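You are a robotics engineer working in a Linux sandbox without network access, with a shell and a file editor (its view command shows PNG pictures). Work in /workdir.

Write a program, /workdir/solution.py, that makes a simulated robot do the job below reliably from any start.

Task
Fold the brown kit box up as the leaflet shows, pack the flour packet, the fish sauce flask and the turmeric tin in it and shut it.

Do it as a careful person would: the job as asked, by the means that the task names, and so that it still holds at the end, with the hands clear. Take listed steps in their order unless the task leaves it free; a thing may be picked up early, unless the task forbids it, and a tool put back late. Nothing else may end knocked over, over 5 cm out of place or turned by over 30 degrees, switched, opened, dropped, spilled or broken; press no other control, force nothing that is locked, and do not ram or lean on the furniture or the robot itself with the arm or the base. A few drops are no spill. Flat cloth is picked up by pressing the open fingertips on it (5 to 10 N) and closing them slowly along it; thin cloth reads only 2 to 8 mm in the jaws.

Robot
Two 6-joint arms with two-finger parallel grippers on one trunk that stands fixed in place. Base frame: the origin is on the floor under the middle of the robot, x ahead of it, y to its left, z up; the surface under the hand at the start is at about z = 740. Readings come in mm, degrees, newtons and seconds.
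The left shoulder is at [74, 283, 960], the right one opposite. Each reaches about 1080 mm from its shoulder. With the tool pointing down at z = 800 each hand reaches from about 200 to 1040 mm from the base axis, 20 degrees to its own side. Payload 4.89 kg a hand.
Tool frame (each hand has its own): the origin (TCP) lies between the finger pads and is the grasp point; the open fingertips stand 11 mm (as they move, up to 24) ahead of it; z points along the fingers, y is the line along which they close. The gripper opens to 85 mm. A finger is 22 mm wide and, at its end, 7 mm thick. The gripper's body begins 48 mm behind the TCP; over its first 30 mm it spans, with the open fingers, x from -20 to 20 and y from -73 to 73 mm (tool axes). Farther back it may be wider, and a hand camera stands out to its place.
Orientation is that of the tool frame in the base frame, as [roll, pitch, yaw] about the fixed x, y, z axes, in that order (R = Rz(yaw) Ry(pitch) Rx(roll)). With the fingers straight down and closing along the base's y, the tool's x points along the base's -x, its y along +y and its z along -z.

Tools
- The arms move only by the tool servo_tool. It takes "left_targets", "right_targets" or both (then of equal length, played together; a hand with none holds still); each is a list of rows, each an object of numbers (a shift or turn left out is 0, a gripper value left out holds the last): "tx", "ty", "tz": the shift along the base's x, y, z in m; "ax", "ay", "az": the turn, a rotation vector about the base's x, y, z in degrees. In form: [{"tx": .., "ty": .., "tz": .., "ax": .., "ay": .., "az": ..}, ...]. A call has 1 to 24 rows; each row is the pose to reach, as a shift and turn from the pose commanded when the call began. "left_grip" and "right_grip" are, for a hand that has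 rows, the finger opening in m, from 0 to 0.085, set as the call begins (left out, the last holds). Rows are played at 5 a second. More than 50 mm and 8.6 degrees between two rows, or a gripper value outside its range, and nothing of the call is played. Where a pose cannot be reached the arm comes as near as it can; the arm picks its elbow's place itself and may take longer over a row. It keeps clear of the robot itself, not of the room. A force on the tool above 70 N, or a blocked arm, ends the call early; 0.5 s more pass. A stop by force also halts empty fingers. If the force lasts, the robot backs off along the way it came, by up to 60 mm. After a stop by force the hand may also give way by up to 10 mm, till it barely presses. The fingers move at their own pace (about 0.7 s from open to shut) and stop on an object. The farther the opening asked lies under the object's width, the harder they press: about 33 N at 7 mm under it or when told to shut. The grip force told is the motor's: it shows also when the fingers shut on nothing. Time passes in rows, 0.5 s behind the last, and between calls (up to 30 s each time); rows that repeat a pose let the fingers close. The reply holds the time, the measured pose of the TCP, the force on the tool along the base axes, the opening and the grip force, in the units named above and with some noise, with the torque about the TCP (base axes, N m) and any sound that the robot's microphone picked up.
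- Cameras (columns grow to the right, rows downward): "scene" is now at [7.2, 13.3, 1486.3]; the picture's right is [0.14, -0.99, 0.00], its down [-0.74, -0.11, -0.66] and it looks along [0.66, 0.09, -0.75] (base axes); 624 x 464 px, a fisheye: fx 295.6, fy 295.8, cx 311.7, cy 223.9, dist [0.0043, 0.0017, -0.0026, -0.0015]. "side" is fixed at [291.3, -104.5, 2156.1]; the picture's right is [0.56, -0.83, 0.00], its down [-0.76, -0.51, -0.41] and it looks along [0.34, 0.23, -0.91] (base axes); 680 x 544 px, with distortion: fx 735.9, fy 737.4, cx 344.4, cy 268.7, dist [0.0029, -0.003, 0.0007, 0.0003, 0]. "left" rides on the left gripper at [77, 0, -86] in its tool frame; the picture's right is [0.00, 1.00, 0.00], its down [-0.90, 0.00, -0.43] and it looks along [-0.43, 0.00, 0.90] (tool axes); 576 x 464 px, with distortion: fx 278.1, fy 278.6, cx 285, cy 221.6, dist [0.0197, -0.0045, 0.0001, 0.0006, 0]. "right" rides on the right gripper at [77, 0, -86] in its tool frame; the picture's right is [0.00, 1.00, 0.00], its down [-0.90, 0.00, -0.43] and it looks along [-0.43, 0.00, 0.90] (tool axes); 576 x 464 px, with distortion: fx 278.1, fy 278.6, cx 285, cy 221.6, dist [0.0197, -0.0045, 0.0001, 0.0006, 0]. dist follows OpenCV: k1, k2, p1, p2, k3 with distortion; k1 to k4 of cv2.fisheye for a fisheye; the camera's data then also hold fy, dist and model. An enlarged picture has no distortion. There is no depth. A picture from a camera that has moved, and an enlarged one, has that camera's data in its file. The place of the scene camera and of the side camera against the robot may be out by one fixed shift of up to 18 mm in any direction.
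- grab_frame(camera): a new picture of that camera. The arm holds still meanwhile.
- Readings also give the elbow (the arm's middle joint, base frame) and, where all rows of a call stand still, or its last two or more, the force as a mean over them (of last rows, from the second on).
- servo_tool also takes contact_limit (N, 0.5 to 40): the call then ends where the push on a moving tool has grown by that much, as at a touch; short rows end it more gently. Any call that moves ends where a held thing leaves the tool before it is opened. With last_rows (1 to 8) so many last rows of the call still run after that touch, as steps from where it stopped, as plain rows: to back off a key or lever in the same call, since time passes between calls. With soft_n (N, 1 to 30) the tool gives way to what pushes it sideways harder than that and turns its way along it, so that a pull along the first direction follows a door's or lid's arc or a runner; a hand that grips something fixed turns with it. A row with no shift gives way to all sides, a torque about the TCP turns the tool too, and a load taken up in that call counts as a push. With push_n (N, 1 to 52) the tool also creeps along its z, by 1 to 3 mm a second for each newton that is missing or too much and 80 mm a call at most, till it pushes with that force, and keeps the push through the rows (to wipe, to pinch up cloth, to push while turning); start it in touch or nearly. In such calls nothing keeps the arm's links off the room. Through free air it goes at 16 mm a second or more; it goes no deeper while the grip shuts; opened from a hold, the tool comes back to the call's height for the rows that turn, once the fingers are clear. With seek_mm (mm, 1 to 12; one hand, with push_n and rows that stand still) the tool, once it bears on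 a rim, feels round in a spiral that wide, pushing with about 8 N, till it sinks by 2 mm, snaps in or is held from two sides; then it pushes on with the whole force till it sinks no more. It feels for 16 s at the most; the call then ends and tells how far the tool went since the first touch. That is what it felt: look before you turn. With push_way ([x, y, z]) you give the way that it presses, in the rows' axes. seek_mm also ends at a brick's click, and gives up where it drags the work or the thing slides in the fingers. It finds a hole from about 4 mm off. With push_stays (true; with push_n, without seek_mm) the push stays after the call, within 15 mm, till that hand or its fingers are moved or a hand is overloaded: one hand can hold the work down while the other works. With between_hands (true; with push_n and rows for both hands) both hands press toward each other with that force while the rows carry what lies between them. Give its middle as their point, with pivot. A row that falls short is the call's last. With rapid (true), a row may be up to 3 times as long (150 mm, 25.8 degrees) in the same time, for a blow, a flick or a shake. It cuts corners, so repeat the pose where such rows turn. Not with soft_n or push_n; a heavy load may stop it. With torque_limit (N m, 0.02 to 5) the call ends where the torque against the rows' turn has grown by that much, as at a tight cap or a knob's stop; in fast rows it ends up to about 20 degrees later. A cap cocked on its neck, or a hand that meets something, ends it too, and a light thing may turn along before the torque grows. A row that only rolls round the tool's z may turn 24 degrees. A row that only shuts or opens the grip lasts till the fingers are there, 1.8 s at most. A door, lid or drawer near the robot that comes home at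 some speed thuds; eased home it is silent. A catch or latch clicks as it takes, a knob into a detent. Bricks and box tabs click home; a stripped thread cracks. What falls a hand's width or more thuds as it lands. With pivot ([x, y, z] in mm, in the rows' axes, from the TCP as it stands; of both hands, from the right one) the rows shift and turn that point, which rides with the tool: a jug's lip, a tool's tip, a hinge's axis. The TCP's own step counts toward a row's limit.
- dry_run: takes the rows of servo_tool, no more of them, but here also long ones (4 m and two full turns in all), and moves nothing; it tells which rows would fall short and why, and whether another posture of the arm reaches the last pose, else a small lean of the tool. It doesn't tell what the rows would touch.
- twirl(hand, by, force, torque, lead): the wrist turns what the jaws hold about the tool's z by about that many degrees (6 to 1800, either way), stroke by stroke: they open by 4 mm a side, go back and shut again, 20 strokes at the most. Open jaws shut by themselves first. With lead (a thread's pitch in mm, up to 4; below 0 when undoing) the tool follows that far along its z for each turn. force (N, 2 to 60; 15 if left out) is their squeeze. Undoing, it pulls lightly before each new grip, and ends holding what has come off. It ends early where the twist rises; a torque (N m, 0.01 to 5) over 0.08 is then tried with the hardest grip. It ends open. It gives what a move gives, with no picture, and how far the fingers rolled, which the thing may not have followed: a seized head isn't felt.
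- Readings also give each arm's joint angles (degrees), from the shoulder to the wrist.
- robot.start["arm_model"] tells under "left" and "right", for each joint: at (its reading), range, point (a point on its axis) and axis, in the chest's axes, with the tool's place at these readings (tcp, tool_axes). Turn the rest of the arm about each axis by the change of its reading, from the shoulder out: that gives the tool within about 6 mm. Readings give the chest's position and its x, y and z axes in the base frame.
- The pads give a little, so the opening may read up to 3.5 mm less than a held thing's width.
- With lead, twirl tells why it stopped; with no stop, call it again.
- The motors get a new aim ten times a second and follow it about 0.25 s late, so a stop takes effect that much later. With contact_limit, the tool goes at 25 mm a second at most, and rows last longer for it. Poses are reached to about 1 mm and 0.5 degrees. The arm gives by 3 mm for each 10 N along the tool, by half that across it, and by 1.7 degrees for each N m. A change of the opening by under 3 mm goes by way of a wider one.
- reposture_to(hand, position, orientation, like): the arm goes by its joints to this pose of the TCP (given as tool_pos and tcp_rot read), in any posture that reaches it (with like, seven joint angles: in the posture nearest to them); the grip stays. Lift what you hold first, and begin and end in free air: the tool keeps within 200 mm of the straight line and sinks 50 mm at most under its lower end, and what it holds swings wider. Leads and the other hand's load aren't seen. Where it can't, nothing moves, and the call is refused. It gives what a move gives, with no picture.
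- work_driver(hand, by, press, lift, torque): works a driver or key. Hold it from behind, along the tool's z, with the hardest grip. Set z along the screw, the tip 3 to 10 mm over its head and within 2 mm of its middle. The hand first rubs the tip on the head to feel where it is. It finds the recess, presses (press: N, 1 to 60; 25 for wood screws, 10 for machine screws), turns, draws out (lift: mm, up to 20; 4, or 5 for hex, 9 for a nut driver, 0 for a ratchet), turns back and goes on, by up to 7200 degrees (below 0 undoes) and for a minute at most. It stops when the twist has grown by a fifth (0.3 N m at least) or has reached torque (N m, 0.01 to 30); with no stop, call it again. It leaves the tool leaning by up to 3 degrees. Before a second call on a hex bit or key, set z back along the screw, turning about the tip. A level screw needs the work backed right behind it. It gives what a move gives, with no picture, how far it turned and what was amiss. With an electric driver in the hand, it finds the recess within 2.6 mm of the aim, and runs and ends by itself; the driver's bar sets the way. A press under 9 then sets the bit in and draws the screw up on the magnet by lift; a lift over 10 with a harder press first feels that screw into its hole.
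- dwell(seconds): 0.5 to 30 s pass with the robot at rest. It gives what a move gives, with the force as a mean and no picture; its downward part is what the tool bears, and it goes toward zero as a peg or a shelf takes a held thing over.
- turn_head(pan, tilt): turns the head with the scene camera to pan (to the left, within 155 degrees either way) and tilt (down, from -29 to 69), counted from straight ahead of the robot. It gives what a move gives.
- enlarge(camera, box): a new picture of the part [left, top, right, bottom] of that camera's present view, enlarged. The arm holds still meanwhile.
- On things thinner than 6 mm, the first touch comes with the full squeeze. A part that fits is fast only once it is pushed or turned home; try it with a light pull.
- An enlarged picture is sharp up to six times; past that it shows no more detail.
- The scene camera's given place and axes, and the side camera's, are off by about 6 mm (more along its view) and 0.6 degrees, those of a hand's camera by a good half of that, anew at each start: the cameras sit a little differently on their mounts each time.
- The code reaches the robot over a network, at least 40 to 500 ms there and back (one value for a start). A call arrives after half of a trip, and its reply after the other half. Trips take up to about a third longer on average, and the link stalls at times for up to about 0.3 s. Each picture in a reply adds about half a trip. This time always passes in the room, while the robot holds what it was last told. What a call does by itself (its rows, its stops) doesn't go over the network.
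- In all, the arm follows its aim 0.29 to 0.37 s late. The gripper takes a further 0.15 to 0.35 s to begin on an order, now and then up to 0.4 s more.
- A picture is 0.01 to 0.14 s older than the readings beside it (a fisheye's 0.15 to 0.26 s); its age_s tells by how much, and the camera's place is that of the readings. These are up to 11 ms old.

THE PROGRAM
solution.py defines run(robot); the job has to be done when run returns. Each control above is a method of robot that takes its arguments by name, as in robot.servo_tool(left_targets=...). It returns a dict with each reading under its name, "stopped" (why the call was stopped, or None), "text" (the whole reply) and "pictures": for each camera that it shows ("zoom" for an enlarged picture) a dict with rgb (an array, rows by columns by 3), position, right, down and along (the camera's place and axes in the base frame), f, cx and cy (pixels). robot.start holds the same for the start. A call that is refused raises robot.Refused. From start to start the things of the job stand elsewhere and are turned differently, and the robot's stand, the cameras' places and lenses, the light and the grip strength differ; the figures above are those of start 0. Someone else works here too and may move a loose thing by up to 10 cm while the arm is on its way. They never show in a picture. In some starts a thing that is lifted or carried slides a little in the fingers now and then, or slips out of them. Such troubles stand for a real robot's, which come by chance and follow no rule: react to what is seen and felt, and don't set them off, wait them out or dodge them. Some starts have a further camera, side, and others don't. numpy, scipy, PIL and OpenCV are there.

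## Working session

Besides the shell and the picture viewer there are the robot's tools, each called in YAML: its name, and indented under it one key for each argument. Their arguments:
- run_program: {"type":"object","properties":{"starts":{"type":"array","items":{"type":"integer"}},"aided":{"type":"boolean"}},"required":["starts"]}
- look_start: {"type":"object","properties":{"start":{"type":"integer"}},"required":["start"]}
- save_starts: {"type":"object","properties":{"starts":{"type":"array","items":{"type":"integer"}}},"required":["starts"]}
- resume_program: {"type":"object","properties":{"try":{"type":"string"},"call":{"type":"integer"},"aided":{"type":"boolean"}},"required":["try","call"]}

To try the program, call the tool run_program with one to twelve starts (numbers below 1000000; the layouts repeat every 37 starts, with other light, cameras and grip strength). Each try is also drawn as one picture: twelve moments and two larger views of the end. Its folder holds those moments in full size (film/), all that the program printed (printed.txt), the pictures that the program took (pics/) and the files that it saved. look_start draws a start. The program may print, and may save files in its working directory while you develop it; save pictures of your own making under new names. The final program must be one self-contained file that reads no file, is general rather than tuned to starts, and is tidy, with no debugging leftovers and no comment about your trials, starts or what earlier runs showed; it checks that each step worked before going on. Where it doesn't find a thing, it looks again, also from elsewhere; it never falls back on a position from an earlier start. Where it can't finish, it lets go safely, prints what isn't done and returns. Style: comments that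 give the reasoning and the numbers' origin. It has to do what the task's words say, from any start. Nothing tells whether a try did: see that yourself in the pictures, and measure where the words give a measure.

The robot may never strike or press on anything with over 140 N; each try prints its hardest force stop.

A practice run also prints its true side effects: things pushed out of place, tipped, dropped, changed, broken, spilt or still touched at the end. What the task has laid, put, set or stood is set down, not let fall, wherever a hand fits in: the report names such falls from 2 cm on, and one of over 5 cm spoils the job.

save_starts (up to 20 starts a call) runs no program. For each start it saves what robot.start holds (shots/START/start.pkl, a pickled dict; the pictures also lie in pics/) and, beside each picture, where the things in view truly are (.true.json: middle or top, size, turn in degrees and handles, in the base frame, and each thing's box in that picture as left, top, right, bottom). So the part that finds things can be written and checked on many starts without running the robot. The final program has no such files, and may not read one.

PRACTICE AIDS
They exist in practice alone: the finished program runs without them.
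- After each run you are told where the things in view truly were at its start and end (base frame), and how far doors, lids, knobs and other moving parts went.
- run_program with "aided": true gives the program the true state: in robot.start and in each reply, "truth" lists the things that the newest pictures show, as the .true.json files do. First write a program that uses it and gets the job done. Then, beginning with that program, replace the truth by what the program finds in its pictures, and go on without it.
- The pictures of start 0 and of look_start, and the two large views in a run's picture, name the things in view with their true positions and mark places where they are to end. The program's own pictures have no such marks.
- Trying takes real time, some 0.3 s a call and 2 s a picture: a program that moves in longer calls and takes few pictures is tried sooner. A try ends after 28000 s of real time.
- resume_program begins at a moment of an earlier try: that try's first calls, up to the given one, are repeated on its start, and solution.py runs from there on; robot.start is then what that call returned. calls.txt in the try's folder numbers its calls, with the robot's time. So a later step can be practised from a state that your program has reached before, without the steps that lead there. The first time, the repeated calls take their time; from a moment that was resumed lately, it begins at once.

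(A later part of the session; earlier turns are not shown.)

```bash
cd /workdir && cat src/d_place.py
```

```text
# --------------------------------------------------------------------------- the working place

FRONT = facing(-Y)
# The floor's middle goes this far behind the table's edge. The front wall then hangs over with
# room for a finger under it, and the floor is still wholly on the table.
SETBACK = 75
# In this range of the base's y both arms reach all poses around the box.
WORKING_Y = (-20, 80)
PIVOT = vec(0, 30)                  # about the middle of the flat blank
# Pairs of places to drag the blank by: side flaps, ear and wing, front wall and tuck. Fingertips
# grip card only 1.4 times as well as the table does, so to turn it they must be far apart.
DRAG_POINTS = np.array([[(-205, 0), (205, 0)], [(-112, -90), (100, 188)],
                        [(-100, 188), (112, -90)], [(0, -85), (0, 265)]], float)
# Where flaps and hands come lower than the goods are high while the box is folded.
WORKING_AREA = (rectangle(-255, 255, -150, 700), rectangle(-320, 320, -60, 85))
TABLE_MAP = Grid((750, 0), (500, 800), 8)
SHOULDER = {"left": vec(74, 283), "right": vec(74, -283)}


def mount_spread(camera, shift, turn):
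    return {f"{camera} {error}": spread for error, spread in zip(MOUNT, 3 * [shift] + 3 * [turn] + [0.5])}


def placed(points, x, y, yaw):
    """Points of the box frame laid on the table at a pose; the pose may be columns of poses."""
    across, along = points[:, 0], points[:, 1]
    return np.stack([x + cos(yaw) * across - sin(yaw) * along,
                     y + sin(yaw) * across + cos(yaw) * along], -1)


def drag_sweep(corners):
    """The blank's rim all along a drag through (x, y, yaw) poses of its pivot."""
    poses = np.vstack([np.linspace(start, end, 25) for start, end in zip(corners, corners[1:])])
    return placed(RIM_POINT[::4, :2] - PIVOT, *poses.T[..., None])


class Workplace(Arms):
    """Finds the things, keeps track of the box, and makes room for folding it."""

    def __init__(self, robot):
        super().__init__(robot)
        self.state = {**blank_state(), "x": 700.0}
        self.overview = self.edge = self.table = self.clearance = self.carrier = None
        self.goods = {}                             # name -> (middle, direction of its long side)

    def photo(self, camera):
        return View(camera, self.robot.grab_frame(camera=camera)["pictures"][camera])

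    def zoom(self, point, half):
        """An enlarged scene picture that reaches half mm to each side of a point (base frame)."""
        lens = self.overview.picture
        size = half * lens["f"] / np.linalg.norm(point - lens["position"])
        middle = np.clip(self.overview.project(self.state, point), size, vec(*lens["rgb"].shape[1::-1]) - size)
        box = [int(value) for value in (*(middle - size), *(middle + size))]
        return View("scene", self.robot.enlarge(camera="scene", box=box)["pictures"]["zoom"])

    def zoom_box(self, half):
        return self.zoom(vec(self.state["x"], self.state["y"], TABLE + 40) + rot(Z, self.state["yaw"]) @ (40 * Y), half)

    def stand_clear(self, *hands):
        """Raise the hands to the sides, where they hide none of the table from the head."""
        rests = [(self.local(400, -430 * SIDE[hand], 300), self.axes.T @ facing(-X)) for hand in hands]
        self.move(hands[0], rests[0], other=rests[1:], step=45)

    def survey(self):
        """Find the blank, the table and the errors of all three cameras.

        A hand camera's error turns with the hand and the blank does not, so two pictures taken a
        quarter turn apart tell one from the other. The head camera is then set by the blank.
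        """
        self.stand_clear(*HANDS)
        for tilt in (48, 55, 42):
            self.robot.turn_head(pan=0, tilt=tilt)
            self.overview = self.photo("scene")
            state, score = search_box([self.overview], self.state)
            if score < 0.5:
                continue
            # The look comes from behind the table's edge and from within easy reach.
            middle = self.local(np.clip(state["x"], 620, 680), np.clip(state["y"], -100, 100), 290)
            views = []
            for hand in HANDS:
                for way in (X * SIDE[hand], -Y):
                    self.move(hand, (middle + 110 * way, facing(way)), grip=85, hold=1, step=45)
                    views.append(self.photo(hand))
                self.stand_clear(hand)
            self.state = search_box(views, state)[0]
            scene, rough = self.zoom_box(380), {"x": 20, "y": 20, "yaw": 3}
            hands = {**mount_spread("left", 3.5, 0.35), **mount_spread("right", 3.5, 0.35)}
            state = fit_box(views, self.state, {**rough, **hands})[0]
            state = fit_box([scene], state, mount_spread("scene", 12, 0.6), (40, 30, 20, 12, 8, 5, 3, 2.5))[0]
            if min(agreement(view, state) for view in (*views, scene)) > 0.3:
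                self.state, self.edge = state, find_table_edge(views, state)
                self.set_frame(state["x"], state["y"], state["yaw"])
                return
        raise Trouble("the flat box is not found")

    def track(self, folds=None, hands=(), held=False, half=280):
        """Update the box's pose, and measure the given folds (panel: the angle expected).

        A box that nobody holds may have been moved, so it is searched for afresh if few of its
        edges are where they were.
        """
        folds = folds or {}
        views = [self.zoom_box(half), *map(self.photo, hands)]
        spread = {"x": 3, "y": 3, "yaw": 1.5, **dict.fromkeys(folds, 4)}
        self.state.update(folds)
        state, count = fit_box(views, self.state, spread)
        others = {panel: best_fold(views, state, panel) for panel in folds}
        if any(angle != state[panel] for panel, angle in others.items()):
            state, count = fit_box(views, {**state, **others}, spread)
        if not held and agreement(views[0], state) < 0.4:
            moved = search_box([self.photo("scene")], self.state)[0]
            moved, more = fit_box(views, moved, {**spread, "x": 15, "y": 15, "yaw": 4}, (20, 12, 8, 5, 3, 2.5))
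            state, count = (moved, more) if more > 1.3 * count else (state, count)
            if count < 100:
                raise Trouble("the box is lost from view")
        if count >= 100:                            # with fewer, the arms hide too much of it
            self.state = state
        self.set_frame(self.state["x"], self.state["y"], self.state["yaw"])

    def find_goods(self, names):
        """Find these goods with the head camera, or else with a look from a hand."""
        def views():
            for y in (330, -330, 0):
                yield self.zoom(vec(720, y, TABLE), 380)
            for hand in HANDS:
                for x in (600, 800):
                    self.move(hand, (self.local(x, -350 * SIDE[hand], 320), FRONT), grip=85, hold=1)
                    view = self.photo(hand)
                    self.stand_clear(hand)
                    yield view

        missing, grid = set(names), Grid((750, 0), (420, 720), 3)
        for view in views():
            for name in sorted(missing):
                seen = find_good(view, self.state, name, grid)
                if seen:
                    self.goods[name] = seen
                    missing.remove(name)
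            if not missing:
                return
        raise Trouble("not found: " + ", ".join(sorted(missing)))

    def map_table(self):
        """Mark the table's top where nothing stands on it but the blank and the goods."""
        view, grid = self.photo("scene"), TABLE_MAP
        own = grow(grid.draw(silhouette(self.state, view.picture["position"])), 20 / grid.cell)
        for middle, _ in self.goods.values():
            own |= np.linalg.norm(grid.points - middle, axis=-1) < 75
        self.table = shrink(grow(is_table(view.colours(self.state, grid.at(0))) | own, 2), 2)
        free = np.uint8(self.table | (self.behind(grid.points) < 30))
        self.clearance = grid.cell * cv2.distanceTransform(free, cv2.DIST_L2, 3)

    def behind(self, places):
        """How far these places lie behind the table's front edge."""
        return places[..., 0] - np.polyval(self.edge, places[..., 1])

    def working_pose(self, y):
        yaw = -90 - np.degrees(self.edge[0])
        return np.polyval(self.edge, y) + SETBACK, y, yaw

    def plan_drag(self):
        """The best way to drag the blank to the table's edge, turned with its lid to the back.

        Tries end places along the edge and poses on the way there. Returns the pivot's poses,
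        the goods in the way, and a map of what the drag and the folding will cover.
        """
        grid, state = TABLE_MAP, self.state
        behind, clearance = self.behind(grid.points), self.clearance
        zones = {name: np.linalg.norm(grid.points - middle, axis=-1) < np.hypot(*GOODS[name][:2]) / 2 + 10
                 for name, (middle, _) in self.goods.items()}
        start = vec(*placed(PIVOT[None], state["x"], state["y"], state["yaw"])[0], state["yaw"])
        plans = []
        for y in (np.clip(state["y"], *WORKING_Y), *np.linspace(*WORKING_Y, 5)):
            pose = self.working_pose(y)
            goal = vec(*placed(PIVOT[None], *pose)[0], start[2] + wrap(pose[2] - start[2]))
            area = grid.draw([placed(part, *pose) for part in WORKING_AREA])
            crowded = {name for name, zone in zones.items() if (zone & area).any()}
            vias = [vec(goal[0] + back, y + aside, yaw) for back in range(0, 200, 40)
                    for aside in range(-200, 201, 50) for yaw in np.linspace(start[2], goal[2], 3)]
            for via in ((start + goal) / 2, *vias):
                cells = grid.cells(drag_sweep([start, via, goal]))
                in_way = crowded | {name for name, zone in zones.items() if zone[cells].any()}
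                # Costs in mm of dragging: keep 35 mm off other things; rather not move goods, or
                # let flaps hang far over the edge, where they droop and could catch.
                cost = (np.linalg.norm(via[:2] - start[:2]) + np.linalg.norm(goal[:2] - via[:2])
                        - 100 * min(clearance[cells].min(), 35) + 100 * (clearance[cells] == 0).sum()
                        + 600 * len(in_way) - 6 * min(behind[cells].min(), -60))
                plans.append((cost, [start, via, goal], in_way, area))
        _, corners, in_way, area = min(plans, key=lambda plan: plan[0])
        area[grid.cells(drag_sweep(corners))] = True
        return corners, in_way, area | (behind < 0)

    def plan_stroke(self, corners):
        """The longest first part of a drag that the hands can do side by side with one hold.

        Returns the pivot's poses, and for each the places of the left and the right fingertips.
        """
        poses = np.vstack([np.linspace(a, b, int(abs(b[2] - a[2]) / 4) + 4, endpoint=False)
                           for a, b in zip(corners, corners[1:])] + corners[-1:])
        strokes = []
        for pair in (*DRAG_POINTS, *DRAG_POINTS[:, ::-1]):
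            places = placed(pair - PIVOT, *poses.T[..., None])
            apart = places[:, 0, 1] - places[:, 1, 1]
            fine = ((self.behind(places) > 25) & (self.clearance[TABLE_MAP.cells(places)] > 55)
                    & (np.linalg.norm(places - list(SHOULDER.values()), axis=-1) < 850))
            count = np.argmin(np.r_[fine.all(1) & (apart > 240) & (abs(poses[:, 2] - poses[0, 2]) < 55), False])
            strokes.append((count, apart[0], poses[:count], places[:count]))
        count, _, poses, places = max(strokes, key=lambda stroke: stroke[:2])
        if count < 2:
            raise Trouble("there is no hold to drag the flat box by")
        return poses, places

    def drag(self, corners):
        """Drag the blank under the shut fingertips of both hands.

        Along their closing line the fingers are springy and lose a third of the way, so each
        hand is turned to travel across that line.
        """
        def both(pair, height):
            return [against(self.local(*place, 2 * MID + height), -Z, rotation)
                    for place, rotation in zip(pair, rotations)]

        poses, places = self.plan_stroke(corners)
        ways = [self.local(*end) - self.local(*start) for start, end in zip(places[0], places[-1])]
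        ways = [unit(way * np.sign(way @ (0.5 * SIDE[hand] * X - Y)) - Y) for hand, way in zip(HANDS, ways)]
        rotations = [lean(facing(way), way, 15) for way in ways]
        self.move_both(both(places[0], 150), both(places[0], 5), grip=0)
        self.move_both(both(places[0], -5), step=2, hold=1)     # the arms give, and press with 9 N
        if agreement(self.zoom_box(330), self.state) > 0.2:     # else it was moved meanwhile
            with suppress(Trouble):                 # stopped on the way: the next look will tell
                self.move_both(*[both(pair, -5) for pair in places[1:]], step=8, hold=1)
            x, y = placed(-PIVOT[None], *poses[-1])[0]
            self.state.update(x=x, y=y, yaw=wrap(poses[-1][2]))
        self.move_both([(point + 120 * Z, rotation) for point, rotation in map(self.pose, HANDS)], step=30)
        self.stand_clear(*HANDS)

    def park(self, name, busy):
        """Put a thing on the nearest free part of the table."""
        hand, (point, rotation) = self.fetch(name)
        grid, middle = TABLE_MAP, self.goods[name][0]
        free = shrink(self.table & ~busy, 75 / grid.cell)
        for other, (place, _) in self.goods.items():
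            free &= (np.linalg.norm(grid.points - place, axis=-1) > 120) | (other == name)
        free &= np.abs(np.linalg.norm(grid.points - SHOULDER[hand], axis=-1) - 590) < 230     # easy reach
        spots = grid.points[free] if free.any() else middle[None]
        spot = spots[np.argmin(np.linalg.norm(spots - middle, axis=1))]
        point = self.local(*spot, point[2])
        self.move(hand, point + 40 * Z, point + 12 * Z, step=30)
        self.set_down(hand, name, point)
        self.goods[name] = spot, self.goods[name][1]
        self.shift(hand, 100 * Z)
        self.stand_clear(hand)

    def place_blank(self):
        """Bring the blank to the table's edge, with the goods out of the way."""
        self.find_goods(GOODS)
        self.map_table()
        for _ in range(12):
            corners, in_way, busy = self.plan_drag()
            off = np.abs(corners[-1] - corners[0])
            if not in_way and (off < (4, 15, 2)).all():
                return
            self.set_frame(0, self.state["y"], -90)
            for name in sorted(in_way):
                self.park(name, busy)
            if not in_way:
                self.drag(corners)
            self.track(half=350)
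            self.find_goods(GOODS)
        raise Trouble("the flat box does not come to lie at the table's edge")

    def holds(self, hand, name):
        """Empty fingers would have closed 10 mm further; the pads' give hides up to 3.5 mm."""
        return abs(self.width(hand) - GOODS[name][1] + 1) < 4.5

    def fetch(self, name):
        """Take a thing across its width and lift it 40 mm. Returns the hand and its grasp pose.

        The hand leans 14 degrees along the thing, as it must later to keep off the open lid.
        """
        def grasp():
            middle, angle = self.goods[name]
            along = way if GOODS[name][0] == width else rot(Z, angle) @ X @ self.axes
            along = unit(along * np.sign(along @ way))
            return self.local(*middle, 6), lean(facing(along), along, 14), along

        width, hand, way = GOODS[name][1], None, None
        for _ in range(6):
            if not hand:
                hand = "left" if self.local(*self.goods[name][0])[0] < 0 else "right"
                way = np.r_[SHOULDER[hand] - self.goods[name][0], 0] @ self.axes    # reaches farthest
            point, rotation, way = grasp()
            self.move(hand, (point + 115 * Z, rotation), grip=width + 24, hold=1)
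            expected = self.goods[name][0]
            seen = find_good(self.photo(hand), self.state, name, Grid(expected, 150, 2))
            if not seen:
                self.stand_clear(hand)
                self.find_goods([name])
                hand = None
                continue
            self.goods[name] = seen
            if np.linalg.norm(seen[0] - expected) > 30:
                continue                            # look once more, from straight above
            point, rotation, way = grasp()
            self.move(hand, (point + 60 * Z, rotation), point + 22 * Z)
            if not self.move(hand, point, step=5, contact_limit=4):
                self.grip(hand, width - 10, span=width)
                if self.holds(hand, name):
                    self.carrier = hand
                    self.shift(hand, 40 * Z, step=15)
                if self.holds(hand, name):
                    return hand, (point, rotation)
                self.carrier = None
                self.grip(hand, width + 24)
            self.shift(hand, 40 * Z)
        raise Trouble(f"the {name} could not be picked up")

    def set_down(self, hand, name, point):
        """Lower a thing till it touches, and let go. Returns whether it was still in the hand."""
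        self.move(hand, point - 7 * Z, step=2, contact_limit=2.5)
        held, self.carrier = self.holds(hand, name), None
        self.shift(hand, 0.5 * Z, grip=GOODS[name][1] + 7, hold=4)
        return held
```

```bash
cd /workdir && cat src/c_arms.py; cat src/dev.py; cat brief
```

```text
# ------------------------------------------------------------------------------------ moving

# Corners of the shut fingertips in tool axes. The pads end 1.7 mm ahead of their backing.
TIP = np.array([(x, side * y, z) for x in (-11, 11) for side in (1, -1)
                for y, z in ((3, 0), (7, -1.7))])
GIVE = vec(0.18, 0.18, 0.42)        # mm per N by which a hand that points down yields to a push


def facing(way):
    """The hand pointing down, with its camera on this side and its fingers closing across."""
    return np.column_stack([way, np.cross(-Z, way), -Z])


def lean(rotation, way, degrees):
    """The hand with its wrist leaning toward a level direction."""
    return rot(np.cross(Z, way), degrees) @ rotation


def from_above(hand, degrees):
    """The hand leaning out to its own side, fingers closing along Y, camera outward."""
    return lean(facing(X * SIDE[hand]), X * SIDE[hand], degrees)


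def from_side(hand, degrees):
    """The same with the camera on top, for leaning far."""
    return lean(facing(-X * SIDE[hand]), X * SIDE[hand], degrees)


def against(point, push, rotation):
    """The pose in which the foremost corner of the fingertips pushes this way on a point."""
    return point - push * (TIP @ rotation.T @ push).max(), rotation


def tip_length(opening):
    """From the TCP to the fingertips, which swing on 57.5 mm links: 11 mm open, 24 mm shut."""
    return np.sqrt(57.5 ** 2 - (opening / 2 - 5.5) ** 2) - 33


def to_angles(rotation):
    """A rotation (base frame) as a lean about x and y and a twist about the hand's own axis.

    The twist is 0 with the camera toward the robot, which is the middle of the last joint's
    range, so going straight in these angles never runs that joint into its end.
    """
    tilt = unit(np.cross(-Z, rotation[:, 2])) * np.degrees(np.arccos(np.clip(-rotation[2, 2], -1, 1)))
    camera = spin(-tilt) @ rotation[:, 0]
    return vec(*tilt[:2], np.degrees(np.arctan2(-camera[1], -camera[0])))


def from_angles(angles):
    return spin(angles * (1, 1, 0)) @ rot(Z, angles[2]) @ facing(-X)


def make_rows(waypoints, step, turn=6.3):
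    """Cut paths (hand -> poses, as many for each hand) into rows of at most step mm.

    A turn of 6.3 degrees in lean and twist stays under the tool's limit of 8.6 degrees a row.
    """
    hands = list(waypoints)
    poses = np.array([[np.r_[point, to_angles(rotation)] for point, rotation in waypoints[hand]]
                      for hand in hands]).swapaxes(0, 1)
    rows = []
    for start, end in zip(poses, poses[1:]):
        need = np.linalg.norm((end - start).reshape(-1, 2, 3), axis=2) / (step, turn)
        for row in np.linspace(start, end, max(1, int(np.ceil(need.max() - 1e-6))) + 1)[1:]:
            rows.append({hand: (pose[:3], from_angles(pose[3:])) for hand, pose in zip(hands, row)})
    return rows


class Arms:
    """Moves the hands along paths given in the frame of the work."""

    def __init__(self, robot):
        self.robot, self.reading = robot, robot.start
        self.opening = {hand: self.width(hand) for hand in HANDS}
        self.aim = {hand: self.measured(hand) for hand in HANDS}    # the commanded TCP poses
        self.unsure, self.pushing = set(), set()
        self.clicked = False
        self.origin = self.axes = None
        self.set_frame(0, 0, -90)

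    def set_frame(self, x, y, yaw):
        self.origin, self.axes = vec(x, y, TABLE), rot(Z, yaw)

    def local(self, x, y, height=0):
        """A place over the table, given by the base's x and y, in the frame of the work."""
        return (vec(x, y, TABLE + height) - self.origin) @ self.axes

    def width(self, hand):
        return float(np.clip(self.reading[hand + "_gripper_width"], 0, 85))

    def force(self, hand):
        return vec(*self.reading[hand + "_force"]) @ self.axes

    def measured(self, hand):
        return (vec(*self.reading[hand + "_tool_pos"]),
                Rotation.from_euler("xyz", self.reading[hand + "_tcp_rot"], degrees=True).as_matrix())

    def at_tip(self, hand, pose, sign=1):
        """From the TCP's pose to the fingertips' (or back, with sign -1)."""
        return pose[0] + sign * tip_length(self.opening[hand]) * pose[1][:, 2], pose[1]

    def pose(self, hand, felt=False):
        """The fingertips' commanded pose, or their measured one."""
        point, rotation = self.at_tip(hand, self.measured(hand) if felt else self.aim[hand])
        return (point - self.origin) @ self.axes, self.axes.T @ rotation

    def take_reading(self, moved, changed):
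        """Keep track of the commanded poses, which all rows count from but no reading tells.

        Stops and pushes change them; then they follow from the measured pose and the arm's give,
        and more exactly once the hand is free again. Otherwise the reading only corrects them a
        little, since each move ends about 0.7 mm off at random.
        """
        for hand in HANDS:
            (point, rotation), force = self.measured(hand), vec(*self.reading[hand + "_force"])
            free = np.linalg.norm(force) < 2.5
            if hand in changed or hand in self.pushing:
                self.aim[hand] = point - (0 if free else GIVE * force), rotation
                self.unsure.add(hand)
            elif hand in moved and free:
                share, (aimed, turned) = 1 if hand in self.unsure else 0.3, self.aim[hand]
                self.aim[hand] = aimed + share * (point - aimed), mix(turned, rotation, share)
                self.unsure.discard(hand)

    def move(self, hand, *path, other=(), step=40, grip=None, span=None, hold=0, **options):
        """Move through poses, or points with the rotation kept. Returns whether a touch ended it.

        other is a path for the other hand, step the mm a row (at 5 rows a second), grip the
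        opening to ask for, span the one that will result, hold a number of rows at rest.
        """
        if grip is not None:
            self.opening[hand], options[hand + "_grip"] = span or grip, grip / 1000
        paths = {hand: path, OTHER[hand]: other} if other else {hand: path}
        waypoints = {}
        for who, poses in paths.items():
            line = [self.at_tip(who, self.aim[who])]
            for pose in poses:
                point, rotation = pose if len(pose) == 2 else (pose, self.axes.T @ line[-1][1])
                line.append((self.origin + self.axes @ vec(*point), self.axes @ rotation))
            waypoints[who] = line + line[-1:] * (max(len(path), len(other)) - len(poses) + hold)
        self.pushing = self.pushing - set(paths) | set(paths if options.get("push_stays") else ())
        return self.play(make_rows(waypoints, step), step, options)

    def play(self, rows, step, options):
        """Send the rows, 24 to a call, and go on after the harmless kinds of early end."""
        hands = list(rows[0])
        while rows:
            targets = {hand + "_targets": [self.as_target(hand, row[hand]) for row in rows[:24]]
                       for hand in hands}
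            self.reading = self.robot.servo_tool(**targets, **options)
            options = {name: value for name, value in options.items() if "_grip" not in name}
            self.clicked |= "click" in self.reading["text"]
            stopped = self.reading["stopped"] or ""
            short = re.search(r"out of reach.*?row (\d+).*?short by ([\d.]+) mm", self.reading["text"])
            if not stopped and not short:
                self.aim.update({hand: self.at_tip(hand, pose, -1) for hand, pose in rows[:24][-1].items()})
                rows = rows[24:]
                continue
            self.take_reading(hands, HANDS if stopped else hands)
            if "as much as was asked" in stopped:
                return True
            if "left the tool" in stopped:          # also said when open fingers lift off card
                rows = rows[min(int(re.search(r"row (\d+)", stopped)[1]), len(rows)) - 1:]
            elif stopped or float(short[2]) > 30:
                raise Trouble(stopped or "a pose is out of reach")
            else:
                rows = rows[int(short[1]):]
            rows = make_rows({hand: [self.at_tip(hand, self.aim[hand])] + [row[hand] for row in rows]
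                              for hand in hands}, step + 3)
        self.take_reading(hands, hands if "push_n" in options else ())
        return False

    def as_target(self, hand, pose):
        point, rotation = self.at_tip(hand, pose, -1)
        values = np.r_[(point - self.aim[hand][0]) / 1000, rotvec(rotation @ self.aim[hand][1].T)]
        return dict(zip(("tx", "ty", "tz", "ax", "ay", "az"), values.tolist()))

    def move_both(self, *pairs, grip=None, **options):
        """Move both hands through pairs of poses, the left one first in each."""
        if grip is not None:
            self.opening["right"], options["right_grip"] = grip, grip / 1000
        left, right = zip(*pairs)
        self.move("left", *left, other=right, grip=grip, **options)

    def shift(self, hand, by, **options):
        return self.move(hand, self.pose(hand)[0] + by, **options)

    def grip(self, hand, opening, hold=4, **options):
        """Change the opening, with the fingertips staying where they are."""
        self.move(hand, self.pose(hand), grip=opening, hold=hold, **options)

    def push(self, hand, force, *path, hold=6, stays=True, **options):
        """Push down with a set force; a push that stays holds the work for the other hand."""
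        self.move(hand, *path, hold=hold, push_n=force, push_way=[0.0, 0.0, -1.0], push_stays=stays,
                  **options)

    def press_card(self, hand, place, rotation, force):
        """Hold flat card down with the two open fingertips, so that it can't turn under them."""
        point = against(vec(*place, 2 * MID), -Z, rotation)[0]
        self.move(hand, (point + 50 * Z, rotation), point + 5 * Z, grip=60)
        if not self.move(hand, point - 6 * Z, step=2, contact_limit=3):
            raise Trouble("the fingers found nothing to press on")
        self.push(hand, force, hold=8)

    def lift_off(self, hand, height):
        self.shift(hand, height * Z, grip=67, step=30)

    def withdraw(self, hand, distance, *path):
        """Back out along the fingers, then follow a path."""
        point, rotation = self.pose(hand)
        self.move(hand, point - distance * rotation[:, 2], *path, step=35)


# ================= development only
import sys as _sys, pickle as _pk, time as _time
np.set_printoptions(suppress=True, precision=1)
_LOG=open('log.txt','w'); _ALL=open('moves.txt','w'); _T={}; _J=[None]
class _Stop(Exception): pass
def log(*a):
    print(*a,file=_LOG,flush=True); print(*a,file=_ALL,flush=True)
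_NAME={'back':'back wall','front':'front wall','lid':'lid','tuck':'tuck flap'}
for _h in HANDS: _NAME.update({_h+' front ear':_h+' front ear',_h+' back ear':_h+' back ear',_h+' outer':_h+' outer wall',_h+' inner':_h+' inner wall',_h+' top':_h+' wall top',_h+' wing':_h+' lid wing'})
def _note(r):
    for t in r.get('truth') or []: _T[t['name'].replace('brown kit box','').strip() or 'box']={**t,'when':r.get('time')}
def _who():
    f=_sys._getframe(2); out=[]
    while f:
        n=f.f_code.co_name
        if n not in('play','move','run','_run','<lambda>','call','wrapped','<module>','shift','views') and f.f_code.co_filename==_who.__code__.co_filename: out.append(n)
        f=f.f_back
    return '<'.join(out[:2])
class _Proxy:
    def __init__(s,r): s.r=r; s.start=r.start; s.Refused=r.Refused; s.n=0; _note(r.start)
    def __getattr__(s,name):
        def call(**k):
            r=getattr(s.r,name)(**k); s.n+=1; _note(r); j=_J[0]
            if name=='servo_tool':
                extra=[l for l in r['text'].split('\n') if not l.startswith(('time','hardest','stops so','left_','right_','chest','head','left joints allow','right joints allow'))]
                extra=' '.join(extra).replace("the force on the tool changed by as much as was asked; the commanded pose now lies on the row's line, as far along as the tool got",'touch').replace('; the commanded pose is now the measured one','')
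                j.reading=r; hs=[h for h in HANDS if h+'_targets' in k]
                line=f"{s.n} t{r['time']:.0f} {_who()} "+' '.join(f"{h[0]} {j.pose(h,True)[0]} F{j.force(h)} w{j.width(h):.1f}" for h in hs)+' '+extra
                big=max(np.linalg.norm(j.force(h)) for h in hs)>8 and 'push_n' not in k
                (log if big or (extra.strip() and 'touch' not in extra and 'left the tool' not in extra) else lambda l:print(l,file=_ALL,flush=True))(line)
            else: print(s.n,name,k,_who(),file=_ALL,flush=True)
            return r
        return call
def _state(j,folds=()):
    st=j.state; s=f"x{st['x']:.1f} y{st['y']:.1f} yaw{st['yaw']:.1f} "; b=_T.get('box')
    if b: s+=f"err{vec(st['x']-b['centre'][0],st['y']-b['centre'][1],wrap(st['yaw']-b['yaw']))} "
    return s+' '.join(f"{p}={st[p]:.1f}"+(f"({_T[_NAME[p]]['now']})" if _NAME[p] in _T and 'now' in _T[_NAME[p]] else '') for p in folds)
def _wrap(owner,name,after):
    old=getattr(owner,name) if owner else globals()[name]
    def wrapped(*a,**k):
        r=old(*a,**k)
        try: after(r,*a,**k)
        except _Stop: raise
        except Exception as e: log('DEVERR',name,repr(e))
        return r
    if owner: setattr(owner,name,wrapped)
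    else: globals()[name]=wrapped
_N=[0,0]
_wrap(None,'fit_box',lambda r,*a,**k:_N.__setitem__(0,r[1]))
_wrap(None,'agreement',lambda r,*a,**k:(_N.__setitem__(1,r),print('   agreement %.2f'%r,file=_ALL)))
_wrap(None,'search_box',lambda r,*a,**k:log('  search %.0f %.0f %.0f score %.2f'%(r[0]['x'],r[0]['y'],r[0]['yaw'],r[1])))
_wrap(Workplace,'track',lambda r,j,folds=None,**k:log(f"  track@{j.robot.n} {_who()} n{_N[0]}"+('' if k.get('held') else ' a%.2f'%_N[1]),_state(j,folds or ())))
_wrap(Workplace,'survey',lambda r,j:log('  survey',_state(j),'edge',j.edge[1].round(1),np.degrees(j.edge[0]).round(2),*[c+str(vec(*[j.state[c+' '+e] for e in MOUNT])) for c in('scene',*HANDS)]))
def _good(r,view,state,name,*a,**k):
    t=_T.get(name); f=log if r or view.camera!='scene' else lambda *a:print(*a,file=_ALL)
    f(f'  good@{_J[0].robot.n}',view.camera,name,None if r is None else f"{r[0]} {r[1]:.0f}"+(f" err{r[0]-t['centre'][:2]} {wrap(r[1]-t['yaw'],180)*('tin' not in name):.0f}" if t else ''))
_wrap(None,'find_good',_good)
_wrap(Workplace,'fetch',lambda r,j,name:j.photo(r[0]))
_wrap(Workplace,'plan_drag',lambda r,j:log('  plan',*r[0],r[1] or ''))
def _inbox(r,j,name):
    if name in _T: log('  packed',name,j.local(*_T[name]['centre'][:2],_T[name]['centre'][2]-TABLE),'yaw',_T[name]['yaw'],'tilt',_T[name].get('tilt'))
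def _angles(): return ' '.join(f"{''.join(w[0] for w in k.split())}={_T[v]['now']}" for k,v in _NAME.items() if v in _T and 'now' in _T[v] and abs(_T[v]['now'])>2)
_STEPS=['survey','place_blank','fold_back_wall','fold_front_wall','fold_ears','fold_left_wall','fold_right_wall','pack','fold_lid_flaps','shut_lid']
def _done(name):
    def after(r,j,*a):
        if name=='pack' and _T: j.zoom_box(200); _inbox(r,j,*a)
        log(f"== {name} call {j.robot.n} t{j.reading['time']:.0f} real{_time.time()-_T0:.0f}",_angles() if name not in('pack','survey','place_blank') else '')
        _pk.dump({k:(v.picture if k=='overview' else v) for k,v in j.__dict__.items() if k not in('robot','reading')},open(f'state_{j.robot.n}.pkl','wb'))
        if name==STOP: raise _Stop
    return after
for _n in _STEPS: _wrap(Job,_n,_done(_n))
_wrap(Arms,'__init__',lambda r,j,*a:_J.__setitem__(0,j))
_run=run; _T0=_time.time()
def run(robot):
    try: _run(_Proxy(robot))
    except _Stop: log('dev stop')
#!/bin/sh
# compact log of a run (default newest)
d=${1:-$(ls -d /workdir/runs/* | tail -1)}; rm -f /workdir/L; ln -s $d /workdir/L; echo $d
grep -v "good@.* scene" $d/log.txt | grep -v "^  search" | sed 's/<fold_[a-z_]*//; s/move_both<//; s/  */ /g; s/\[ /[/g; s/ \]/]/g' | cut -c1-${W:-170}
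```

```bash
cd /workdir && cat src/a_geometry.py src/b_vision.py
```

```text
"""Fold the kit box (a roll-end tuck-top carton), pack the three goods in it and shut it.

The order is the leaflet's: back and front wall, ears, side walls, (goods), tuck and wings, lid.

Two things shape all the motions. The blank weighs next to nothing, so one hand has to hold it
while the other folds. And a crease springs back to 0.5 to 0.6 of the angle it was bent to (the
more, the longer it was held), so whatever has to stand by itself is folded far past upright.

Lengths are in mm, angles in degrees, forces in N. Hand poses are (fingertip point, rotation) in
the box frame: the origin is on the table under the middle of the box's floor, X points to the
right, Y toward the lid and Z up.
"""
import re
from contextlib import suppress

import cv2
import numpy as np
from scipy.spatial.transform import Rotation

TABLE = 740.0                       # height of the table top, from the task
X, Y, Z = np.eye(3)
HANDS = ("left", "right")
SIDE = {"left": -1, "right": 1}     # the sign of X on each hand's side
OTHER = {"left": "right", "right": "left"}


class Trouble(Exception):
    """A step did not come out as it should."""


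# ---------------------------------------------------------------------------------- geometry

def vec(*values):
    return np.array(values, float)


def unit(v):
    return v / (np.linalg.norm(v, axis=-1, keepdims=True) + 1e-12)


def sin(degrees):
    return np.sin(np.radians(degrees))


def cos(degrees):
    return np.cos(np.radians(degrees))


def wrap(degrees, period=360):
    return (degrees + period / 2) % period - period / 2


def spin(rotation_vector):
    return cv2.Rodrigues(np.radians(rotation_vector))[0]


def rot(axis, degrees):
    return spin(unit(axis) * degrees)


def rotvec(rotation):
    return Rotation.from_matrix(rotation).as_rotvec(degrees=True)


def mix(first, second, share):
    """The rotation that lies this share (0 to 1) of the way from the first to the second."""
    return spin(rotvec(second @ first.T) * np.clip(share, 0, 1)) @ first


def about(centre, turn, pose, shift=0):
    """The pose turned about a point, then shifted."""
    return centre + turn @ (pose[0] - centre) + shift, turn @ pose[1]


# --------------------------------------------------------------------------------- the blank
# Outlines and creases as measured on pictures of the flat blank. The card is 3 mm thick and
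# folds about its middle plane.

MID = 1.5
WALL_Y, LID_Y, TUCK_Y = 56.5, 130.0, 240.0          # creases across the blank
WING_X, EAR_X, OUTER_X, TOP_X, INNER_X = 82.0, 90.0, 93.5, 166.7, 173.2
HEIGHT = MID + LID_Y - WALL_Y                       # of the folded box
EAR = [(90, 59.7), (138.5, 59.7), (142.8, 64.5), (142.8, 111.8), (118.2, 126.1), (90, 127.7)]
WING = [(82, 132.7), (93.5, 134.1), (103.4, 137.8), (113.9, 144.1), (123.8, 152.4),
        (136.6, 166.4), (146.4, 180), (146.4, 211), (82, 234)]
TUCK = [(77.3, 240), (77.3, 287), (74, 296), (67, 303.5), (57, 307)]


def rectangle(x0, x1, y0, y1):
    return np.array([(x0, y0), (x1, y0), (x1, y1), (x0, y1)], float)


def make_panels():
    """name -> (parent, the way it lies from its crease, the crease's distance, convex outline)."""
    panels = {
        "floor": (None, None, None, rectangle(-OUTER_X, OUTER_X, -WALL_Y, WALL_Y)),
        "front": ("floor", -Y, WALL_Y, rectangle(-EAR_X, EAR_X, -LID_Y, -WALL_Y)),
        "back": ("floor", Y, WALL_Y, rectangle(-EAR_X, EAR_X, WALL_Y, LID_Y)),
        "lid": ("back", Y, LID_Y, rectangle(-WING_X, WING_X, LID_Y, TUCK_Y)),
        "tuck": ("lid", Y, TUCK_Y, np.vstack([TUCK, vec(-1, 1) * TUCK[::-1]])),
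    }
    for hand, s in SIDE.items():
        inner = [(INNER_X, -54), (245.3, -51), (245.3, 51), (INNER_X, 54)]
        for name, parent, crease, outline in (
                ("front ear", "front", EAR_X, vec(1, -1) * EAR),
                ("back ear", "back", EAR_X, EAR),
                ("wing", "lid", WING_X, WING),
                ("outer", "floor", OUTER_X, rectangle(OUTER_X, TOP_X, -58, 58)),
                ("top", hand + " outer", TOP_X, rectangle(TOP_X, INNER_X, -54.3, 54.3)),
                ("inner", hand + " top", INNER_X, inner)):
            panels[f"{hand} {name}"] = (parent, X * s, crease, vec(s, 1) * outline)
    return panels


def sides_of(outline):
    """Start, end and outward normal of each side of a convex outline."""
    ends = np.roll(outline, -1, axis=0)
    normals = unit((ends - outline)[:, ::-1] * (1, -1))
    return outline, ends, normals * np.sign(((outline - outline.mean(0)) * normals).sum(1))[:, None]


PANELS = make_panels()
SIDES = {name: sides_of(panel[3]) for name, panel in PANELS.items()}


def make_rim():
    """Points every 5 mm along all panels' sides: panel, place, outward normal, is it a cut edge."""
    creases = {name: [panel[1:3] for child, panel in PANELS.items()
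                      if panel[0] and name in (child, panel[0])] for name in PANELS}
    rim = []
    for index, name in enumerate(PANELS):
        for start, end, normal in zip(*SIDES[name]):
            count = int(np.ceil(np.linalg.norm(end - start) / 5))
            for share in (np.arange(count) + 0.5) / count:
                x, y = start + (end - start) * share
                notch = abs(x) < 14 and y < -120
                tab = abs(x) > 245 and 15 < abs(y) < 45
                cut = all(abs(way @ (x, y, 0) - far) > 0.1 for way, far in creases[name])
                if not notch and not tab:           # these two are not part of the outlines
                    rim.append((index, (x, y, MID), (*normal, 0), cut))
    return [np.array(column) for column in zip(*rim)]


RIM_PANEL, RIM_POINT, RIM_NORMAL, RIM_CUT = make_rim()


def panel_frames(state):
    """Rotations and shifts that take each panel from the flat blank to the base frame.

    The state holds the box's "x", "y" and "yaw", and each panel's fold under its name.
    """
    frames = {"floor": (rot(Z, state["yaw"]), vec(state["x"], state["y"], TABLE))}
    for name, (parent, way, far, _) in PANELS.items():
        if parent:
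            turn, shift = frames[parent]
            fold = spin(vec(way[1], -way[0], 0) * state[name])
            crease = way * far + Z * MID
            frames[name] = turn @ fold, shift + turn @ (crease - fold @ crease)
    return [np.array(column) for column in zip(*frames.values())]


def rim_points(frames, chosen=slice(None), across=0):
    """The rim's points in the base frame, moved across the card's thickness if asked."""
    turns, shifts = (part[RIM_PANEL[chosen]] for part in frames)
    return np.einsum("nij,nj->ni", turns, RIM_POINT[chosen] + np.outer(across, Z)) + shifts


def first_hits(frames, eye, points):
    """The share of the way from the eye to each point at which card is first met (inf: never)."""
    first = np.full(len(points), np.inf)
    for turn, shift, (starts, _, sides) in zip(*frames, SIDES.values()):
        normals = np.vstack([np.pad(sides, ((0, 0), (0, 1))), Z, -Z])
        room = np.r_[(starts * sides).sum(1), 2 * MID, 0] - normals @ ((eye - shift) @ turn)
        rates = (points - eye) @ turn @ normals.T + 1e-9
        enter = np.where(rates < 0, room / rates, 0).max(1)
        leave = np.where(rates > 0, room / rates, np.inf).min(1)
        first = np.where(enter < leave, np.minimum(first, enter), first)
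    return first


def silhouette(state, eye):
    """The polygons of the table that the panels hide from the eye."""
    polygons = []
    for turn, shift, (outline, _, _) in zip(*panel_frames(state), SIDES.values()):
        rays = outline @ turn.T[:2] + shift - eye
        polygons.append((eye + rays * (TABLE - eye[2]) / rays[:, 2:])[:, :2])
    return polygons


# ------------------------------------------------------------------------------------ seeing

# A camera's errors: a shift and a turn in its own axes, and by how much blur widens an outline.
MOUNT = ("dx", "dy", "dz", "rx", "ry", "rz", "halo")
# Length, width, height, and half the least area (mm2) that shows the thing's own colour.
GOODS = {"flour packet": (90, 52, 17, 600),
         "fish sauce flask": (78, 36, 16, 300),
         "turmeric tin": (51, 51, 16, 600)}
FOOTPRINTS = {"flour packet": [rectangle(-45, 45, -26, 26)],
              "fish sauce flask": [rectangle(-39, 22, -18, 18), rectangle(22, 39, -8, 8)],
              "turmeric tin": [25.5 * np.array([(cos(a), sin(a)) for a in range(0, 360, 15)])]}
SYMMETRY = {"flour packet": 180, "fish sauce flask": 360, "turmeric tin": 1}


def blank_state():
    """All that is estimated from pictures: the box's pose, its folds, the cameras' errors."""
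    mounts = [f"{camera} {error}" for camera in ("scene", *HANDS) for error in MOUNT]
    return dict.fromkeys(["x", "y", "yaw", *list(PANELS)[1:], *mounts], 0.0)


def disc(radius):
    return cv2.getStructuringElement(cv2.MORPH_ELLIPSE, (2 * int(round(radius)) + 1,) * 2)


def grow(mask, radius):
    return cv2.dilate(mask.astype(np.uint8), disc(radius)) > 0


def shrink(mask, radius):
    return ~grow(~mask, radius)


def sample(image, pixels):
    pixels = pixels.astype(np.float32)
    return cv2.remap(image, pixels[..., 0], pixels[..., 1], cv2.INTER_LINEAR)


class Grid:
    """A raster laid on the table, with columns along the base's x and rows along its y."""

    def __init__(self, centre, half, cell):
        self.cell = cell
        self.corner = np.asarray(centre, float)[:2] - half
        self.points = np.stack(np.meshgrid(*[np.arange(c - h, c + h, cell) for c, h in
                                             zip(centre, np.broadcast_to(half, 2))]), -1)

    def at(self, height):
        return np.dstack([self.points, np.full(self.points.shape[:2], TABLE + height)])

    def cells(self, points):
        """Row and column indices of these points; those outside go to the border."""
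        index = np.clip(np.round((points - self.corner) / self.cell), 0, vec(*self.points.shape[1::-1]) - 1)
        return index[..., 1].astype(int), index[..., 0].astype(int)

    def draw(self, polygons):
        mask = np.zeros(self.points.shape[:2], np.uint8)
        for polygon in polygons:
            corners = np.round((polygon - self.corner) / self.cell * 16).astype(np.int32)
            cv2.fillConvexPoly(mask, corners, 1, shift=4)
        return mask > 0


class View:
    """One picture with its camera.

    Colours are taken relative to the blue of the table, which cancels each camera's cast and
    brightness. The layers are the log of red/blue, the log of green/blue and the brightness, so
    the table reads (0, 0, 1), card about (1, 0.55, 1.2) and grey or white about (0.4, 0.15, any).
    """

    def __init__(self, camera, picture):
        self.camera, self.picture = camera, picture
        rgb = cv2.GaussianBlur(picture["rgb"].astype(np.float32), (0, 0), 0.6)
        red, green, blue = np.moveaxis(rgb, -1, 0)
        bluish = (blue > 1.12 * red + 5) & (blue > green) & (blue < 190)
        table = np.median(rgb[bluish], axis=0) if bluish.sum() > 500 else vec(75, 100, 120)
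        logs = np.log((rgb + 6) / (table + 6))      # the 6 steadies the ratios of dark pixels
        self.layers = np.dstack([logs[..., 0] - logs[..., 2], logs[..., 1] - logs[..., 2],
                                 rgb.max(-1) / table[2]]).astype(np.float32)

    def mount(self, state):
        """The camera's place and axes, corrected by its estimated errors."""
        errors = vec(*[state[f"{self.camera} {error}"] for error in MOUNT])
        axes = np.array([self.picture[axis] for axis in ("right", "down", "along")], float)
        return self.picture["position"] + errors[:3] @ axes, spin(errors[3:6]) @ axes

    def project(self, state, points):
        eye, axes = self.mount(state)
        ray = (points - eye) @ axes.T
        x, y = np.moveaxis(ray[..., :2] / np.maximum(ray[..., 2:], 1), -1, 0)
        lens, square = self.picture, x * x + y * y
        if lens.get("model") == "fisheye":
            angle = np.arctan(np.sqrt(square))
            scale = angle * np.polyval([*lens["dist"][::-1], 1], angle ** 2) / np.sqrt(square + 1e-12)
            x, y = x * scale, y * scale
        elif "dist" in lens:
            k1, k2, p1, p2, k3 = lens["dist"]
            scale = np.polyval([k3, k2, k1, 1], np.minimum(square, 3))    # holds in the picture only
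            x, y = (x * scale + 2 * p1 * x * y + p2 * (square + 2 * x * x),
                    y * scale + 2 * p2 * x * y + p1 * (square + 2 * y * y))
        return np.stack([lens["f"] * x + lens["cx"], lens.get("fy", lens["f"]) * y + lens["cy"]], -1)

    def colours(self, state, points):
        """The three layers at these points; the brightness is 0 outside the picture."""
        return np.moveaxis(sample(self.layers, self.project(state, points)), -1, 0)


def is_table(colours):
    warm, green, bright = colours
    return (warm < 0.22) & (green < 0.22) & (bright > 0.3) & (bright < 1.7)


def is_card(colours):
    warm, green, bright = colours
    return (warm > 0.7) & (green > 0.35 * warm) & (green < 0.72 * warm) & (bright > 0.25)


def match_edges(view, state, reach):
    """Look for the model's edges in the picture, up to reach mm across each.

    Two kinds show well: the box's outline against the table, and the dark line of a cut edge in
    front of more card. Returns for each edge point that should be visible: its index, its offset
    across the card, the normal in the picture (per mm), and the pixel where it was found (or nan).
    """
    frames, eye = panel_frames(state), view.mount(state)[0]
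    middle, turns = rim_points(frames), frames[0][RIM_PANEL]
    outward, face = np.einsum("nij,nj->ni", turns, RIM_NORMAL), turns[:, :, 2]
    ray, along = unit(middle - eye), np.cross(face, outward)
    normal = unit(np.cross(along, ray))
    normal *= np.sign((normal * outward).sum(1))[:, None]
    across = MID * np.sign((normal * face).sum(1))
    outline = np.isinf(first_hits(frames, eye, middle + face * across[:, None] + 3 * normal))
    line = (RIM_CUT & ~outline & ((outward * ray).sum(1) < -0.4)
            & (first_hits(frames, eye, middle + outward) > 0.997))
    index = np.flatnonzero((outline | line) & (np.abs((along * ray).sum(1)) < 0.9))
    outline, across = outline[index], (across * outline)[index]
    points, normal, along = rim_points(frames, index, across), normal[index], along[index]

    # Colour profiles across each edge in steps of 0.5 mm, averaged along it over the card's flutes.
    pixels = view.project(state, points)
    step, slide = (view.project(state, points + way) - pixels for way in (normal, along))
    offsets = np.arange(-reach - 4, reach + 4.1, 0.5)
    path = pixels[:, None] + offsets[:, None] * step[:, None]
    profile = np.mean([sample(view.layers, path + k * slide[:, None]) for k in range(-3, 4)], 0)
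    warm, bright = profile[..., 0], profile[..., 2]
    card = is_card(np.moveaxis(profile, -1, 0))
    clear = (warm < 0.35) & (bright > 0.3)          # a third of the way from table to card

    def shifted(values, steps):
        return values[:, 8 + steps:values.shape[1] - 8 + steps]

    border = (~shifted(clear, 0) & shifted(clear, 1) & shifted(clear, 5)
              & (shifted(card, -4) | shifted(card, -8)))
    valley = ((shifted(bright, 0) <= np.min([shifted(bright, k) for k in range(-3, 4)], 0))
              & (shifted(bright, 0) < 0.8 * np.minimum(shifted(bright, -6), shifted(bright, 6)))
              & shifted(card, -6) & shifted(card, 6))
    hits = np.where(outline[:, None], border, valley)
    nearest = np.argmin(np.abs(offsets[8:-8]) + 1e3 * ~hits, axis=1)
    found = pixels + step * np.where(hits.any(1), offsets[8:-8][nearest], np.nan)[:, None]
    gauge = slide[:, ::-1] * (1, -1)
    return index, across, gauge / (gauge * step).sum(1)[:, None], found


def misfits(view, state, match):
    """How far (mm) each edge point of the model lies from where it was found."""
    index, across, gauge, found = match
    points = rim_points(panel_frames(state), index, across)
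    halo = state[view.camera + " halo"] * (across != 0)
    return ((view.project(state, points) - found) * gauge).sum(1) + halo


def fit_box(views, state, spread, reaches=(12, 8, 5, 3, 2.5)):
    """Adjust the entries named in spread (name: expected error) till model and pictures agree.

    The search narrows step by step, and points that fit badly count less and less, so edges of
    the arms or the goods drop out. Returns the new state and how many points fit within 1.2 mm.
    """
    names, sigma = list(spread), vec(*spread.values())
    start, change = vec(*[state[name] for name in names]), np.zeros(len(names))

    def changed(by):
        return {**state, **dict(zip(names, start + by * sigma))}

    def errors(by):
        every = np.concatenate([misfits(v, changed(by), m) for v, m in zip(views, matches)])
        return every[~np.isnan(every)]

    for reach in reaches:
        matches = [match_edges(view, changed(change), reach) for view in views]
        error = errors(change)
        slopes = np.array([(errors(change + 0.01 * e) - error) / 0.01 for e in np.eye(len(names))]).T
        step = np.zeros(len(names))
        for _ in range(5):
            # Neighbouring points share their errors, so each counts for only a quarter.
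            weight = 0.25 / (1 + ((error + slopes @ step) / (0.3 * reach)) ** 2) ** 2
            step = -np.linalg.solve((slopes.T * weight) @ slopes + np.eye(len(names)),
                                    (slopes.T * weight) @ error + change)
        change += step
    return changed(change), int((np.abs(errors(change)) < 1.2).sum())


def agreement(view, state):
    """The share of the model's edges that are seen where it has them."""
    return np.mean(~np.isnan(match_edges(view, state, 2)[3][:, 0]))


def best_fold(views, state, panel):
    """The panel's fold as the state has it, unless a smaller one explains clearly more edges."""
    def edges(view, angle):
        found = match_edges(view, {**state, panel: angle}, 2)[3]
        distance = np.linalg.norm(view.picture["position"] - (state["x"], state["y"], TABLE))
        return found[~np.isnan(found[:, 0])] * distance / view.picture["f"]      # roughly in mm

    def unexplained(points, by):
        return int((np.linalg.norm(points[:, None] - by, axis=2).min(1, initial=np.inf) > 5).sum())

    angles = np.arange(0, state[panel] - 8, 4.0)
    gains = np.zeros(len(angles))
    for view in views:
        known = edges(view, state[panel])
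        gains += [unexplained(other, known) - unexplained(known, other)
                  for other in (edges(view, angle) for angle in angles)]
    return angles[np.argmax(gains)] if gains.max(initial=0) > 6 else state[panel]


def match_shape(picture, grid, shapes, rim, allowed=1):
    """Slide shapes (angle -> polygons about the origin) over a map of +1 (thing) and -1 (other).

    A shape scores 1 where the thing fills it and none of a rim around it. Returns the best
    score, place and angle.
    """
    half = np.ceil((max(np.abs(np.vstack(shape)).max() for shape in shapes.values()) + rim) / grid.cell)
    stamp, best = Grid((0, 0), half * grid.cell, grid.cell), []
    for angle, polygons in shapes.items():
        shape = stamp.draw(polygons)
        kernel = np.float32(2 * shape) - grow(shape, rim / grid.cell)
        scores = cv2.filter2D(picture, -1, kernel / np.abs(kernel).sum(), borderType=cv2.BORDER_CONSTANT)
        _, score, _, (column, row) = cv2.minMaxLoc(scores * allowed)
        best.append((score, grid.points[row, column], angle))
    return max(best, key=lambda match: match[0])


def search_box(views, state):
    """The box's rough pose, from its shape alone, and how well that matches (up to 1)."""
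    grid, eye = Grid((750, 0), (700, 900), 6), views[0].mount(state)[0]
    colours = [view.colours(state, grid.at(3)) for view in views]
    picture = np.sign(sum(np.float32(is_card(seen)) - is_table(seen) for seen in colours))
    shapes = {yaw: [polygon - (state["x"], state["y"]) for polygon in silhouette({**state, "yaw": yaw}, eye)]
              for yaw in range(-180, 180, 4)}
    score, (x, y), yaw = match_shape(picture, grid, shapes, 24)
    return {**state, "x": x, "y": y, "yaw": yaw}, score


def goods_colour(name, colours):
    """Where the colours are those of this thing: yellow or green, orange, or dark red."""
    warm, green, bright = colours
    red = warm - green
    if name == "flour packet":
        return (green > 0.5) & (green > 0.65 * warm) & (bright > 0.3)
    orange = (red > 0.62) & (green > 0.42 * warm) & (warm > 1.35) & (bright > 1.1)
    return orange if name == "turmeric tin" else (red > 0.6) & (green < 0.56 * warm) & ~orange


def find_good(view, state, name, grid):
    """The middle of a thing that lies flat and the direction of its long side, or None.

    Its colour tells roughly where it is, its footprint exactly. The footprint is what the thing
    covers both at the height of its top and at the table's, as its sides lean away from the camera.
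    """
    length, _, height, least = GOODS[name]
    coloured = np.float32(goods_colour(name, view.colours(state, grid.at(height))))
    share = cv2.blur(coloured, (int(length / grid.cell),) * 2) * length ** 2 / least
    shapes = {angle: [part @ rot(Z, angle)[:2, :2].T for part in FOOTPRINTS[name]]
              for angle in range(0, SYMMETRY[name], 2)}
    matches = []
    while share.max() > 1 and len(matches) < 4:
        middle = grid.points.reshape(-1, 2)[np.argmax(share)]
        share[np.linalg.norm(grid.points - middle, axis=-1) < 80] = 0
        near = Grid(middle, 90, 1.5)
        top, foot = view.colours(state, near.at(height)), view.colours(state, near.at(0))
        # The box is paler than the tin and the packet, and wider than the flask's label.
        box = grow(near.draw(silhouette(state, view.mount(state)[0])), 25 / near.cell)
        card = grow(shrink(box & is_card(top) & (top[0] < 1.35), 12 / near.cell), 12 / near.cell)
        hidden = (top[2] < 0.35) & (top[0] < 0.6)   # by the black hand, or outside the picture
        picture = np.select([is_table(top) | is_table(foot) | card, hidden], [-1, 0], 1)
        picture = cv2.GaussianBlur(np.float32(picture), (0, 0), 1)
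        matches.append(match_shape(picture, near, shapes, 8, np.linalg.norm(near.points - middle, axis=-1) < 35))
    score, middle, angle = max(matches, key=lambda match: match[0], default=(0, None, None))
    return (middle, angle) if score > 0.66 else None         # a thing in full view scores over 0.72


def find_table_edge(views, state):
    """The table's front edge as x = a y + b, given as (a, b), from cameras that hang over the table."""
    grid = Grid((600, state["y"]), (350, 400), 2)
    points = []
    for view in views:
        colours = view.colours(state, grid.at(0))
        table, floor = is_table(colours), (colours[0] > 0.3) & (colours[2] > 0.4) & ~is_card(colours)
        edge = np.all([np.roll(floor, k, 1) for k in (2, 5, 9)]
                      + [np.roll(table, -k, 1) for k in (0, 4, 8)] + [~np.roll(table, 1, 1)], 0)
        points.append(grid.points[edge & (grid.points[..., 0] < view.mount(state)[0][0] - 20)])
    points = np.vstack(points)
    if len(points) < 60:
        raise Trouble("the table's edge is not in view")
    line, near = vec(0, np.median(points[:, 0])), None
    for limit in (20, 8, 4):
        near = np.abs(points[:, 0] - np.polyval(line, points[:, 1])) < limit
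        if near.sum() < 40:
            raise Trouble("the table's edge is not clear")
        line = np.polyfit(points[near, 1], points[near, 0], 1)
    return line
```

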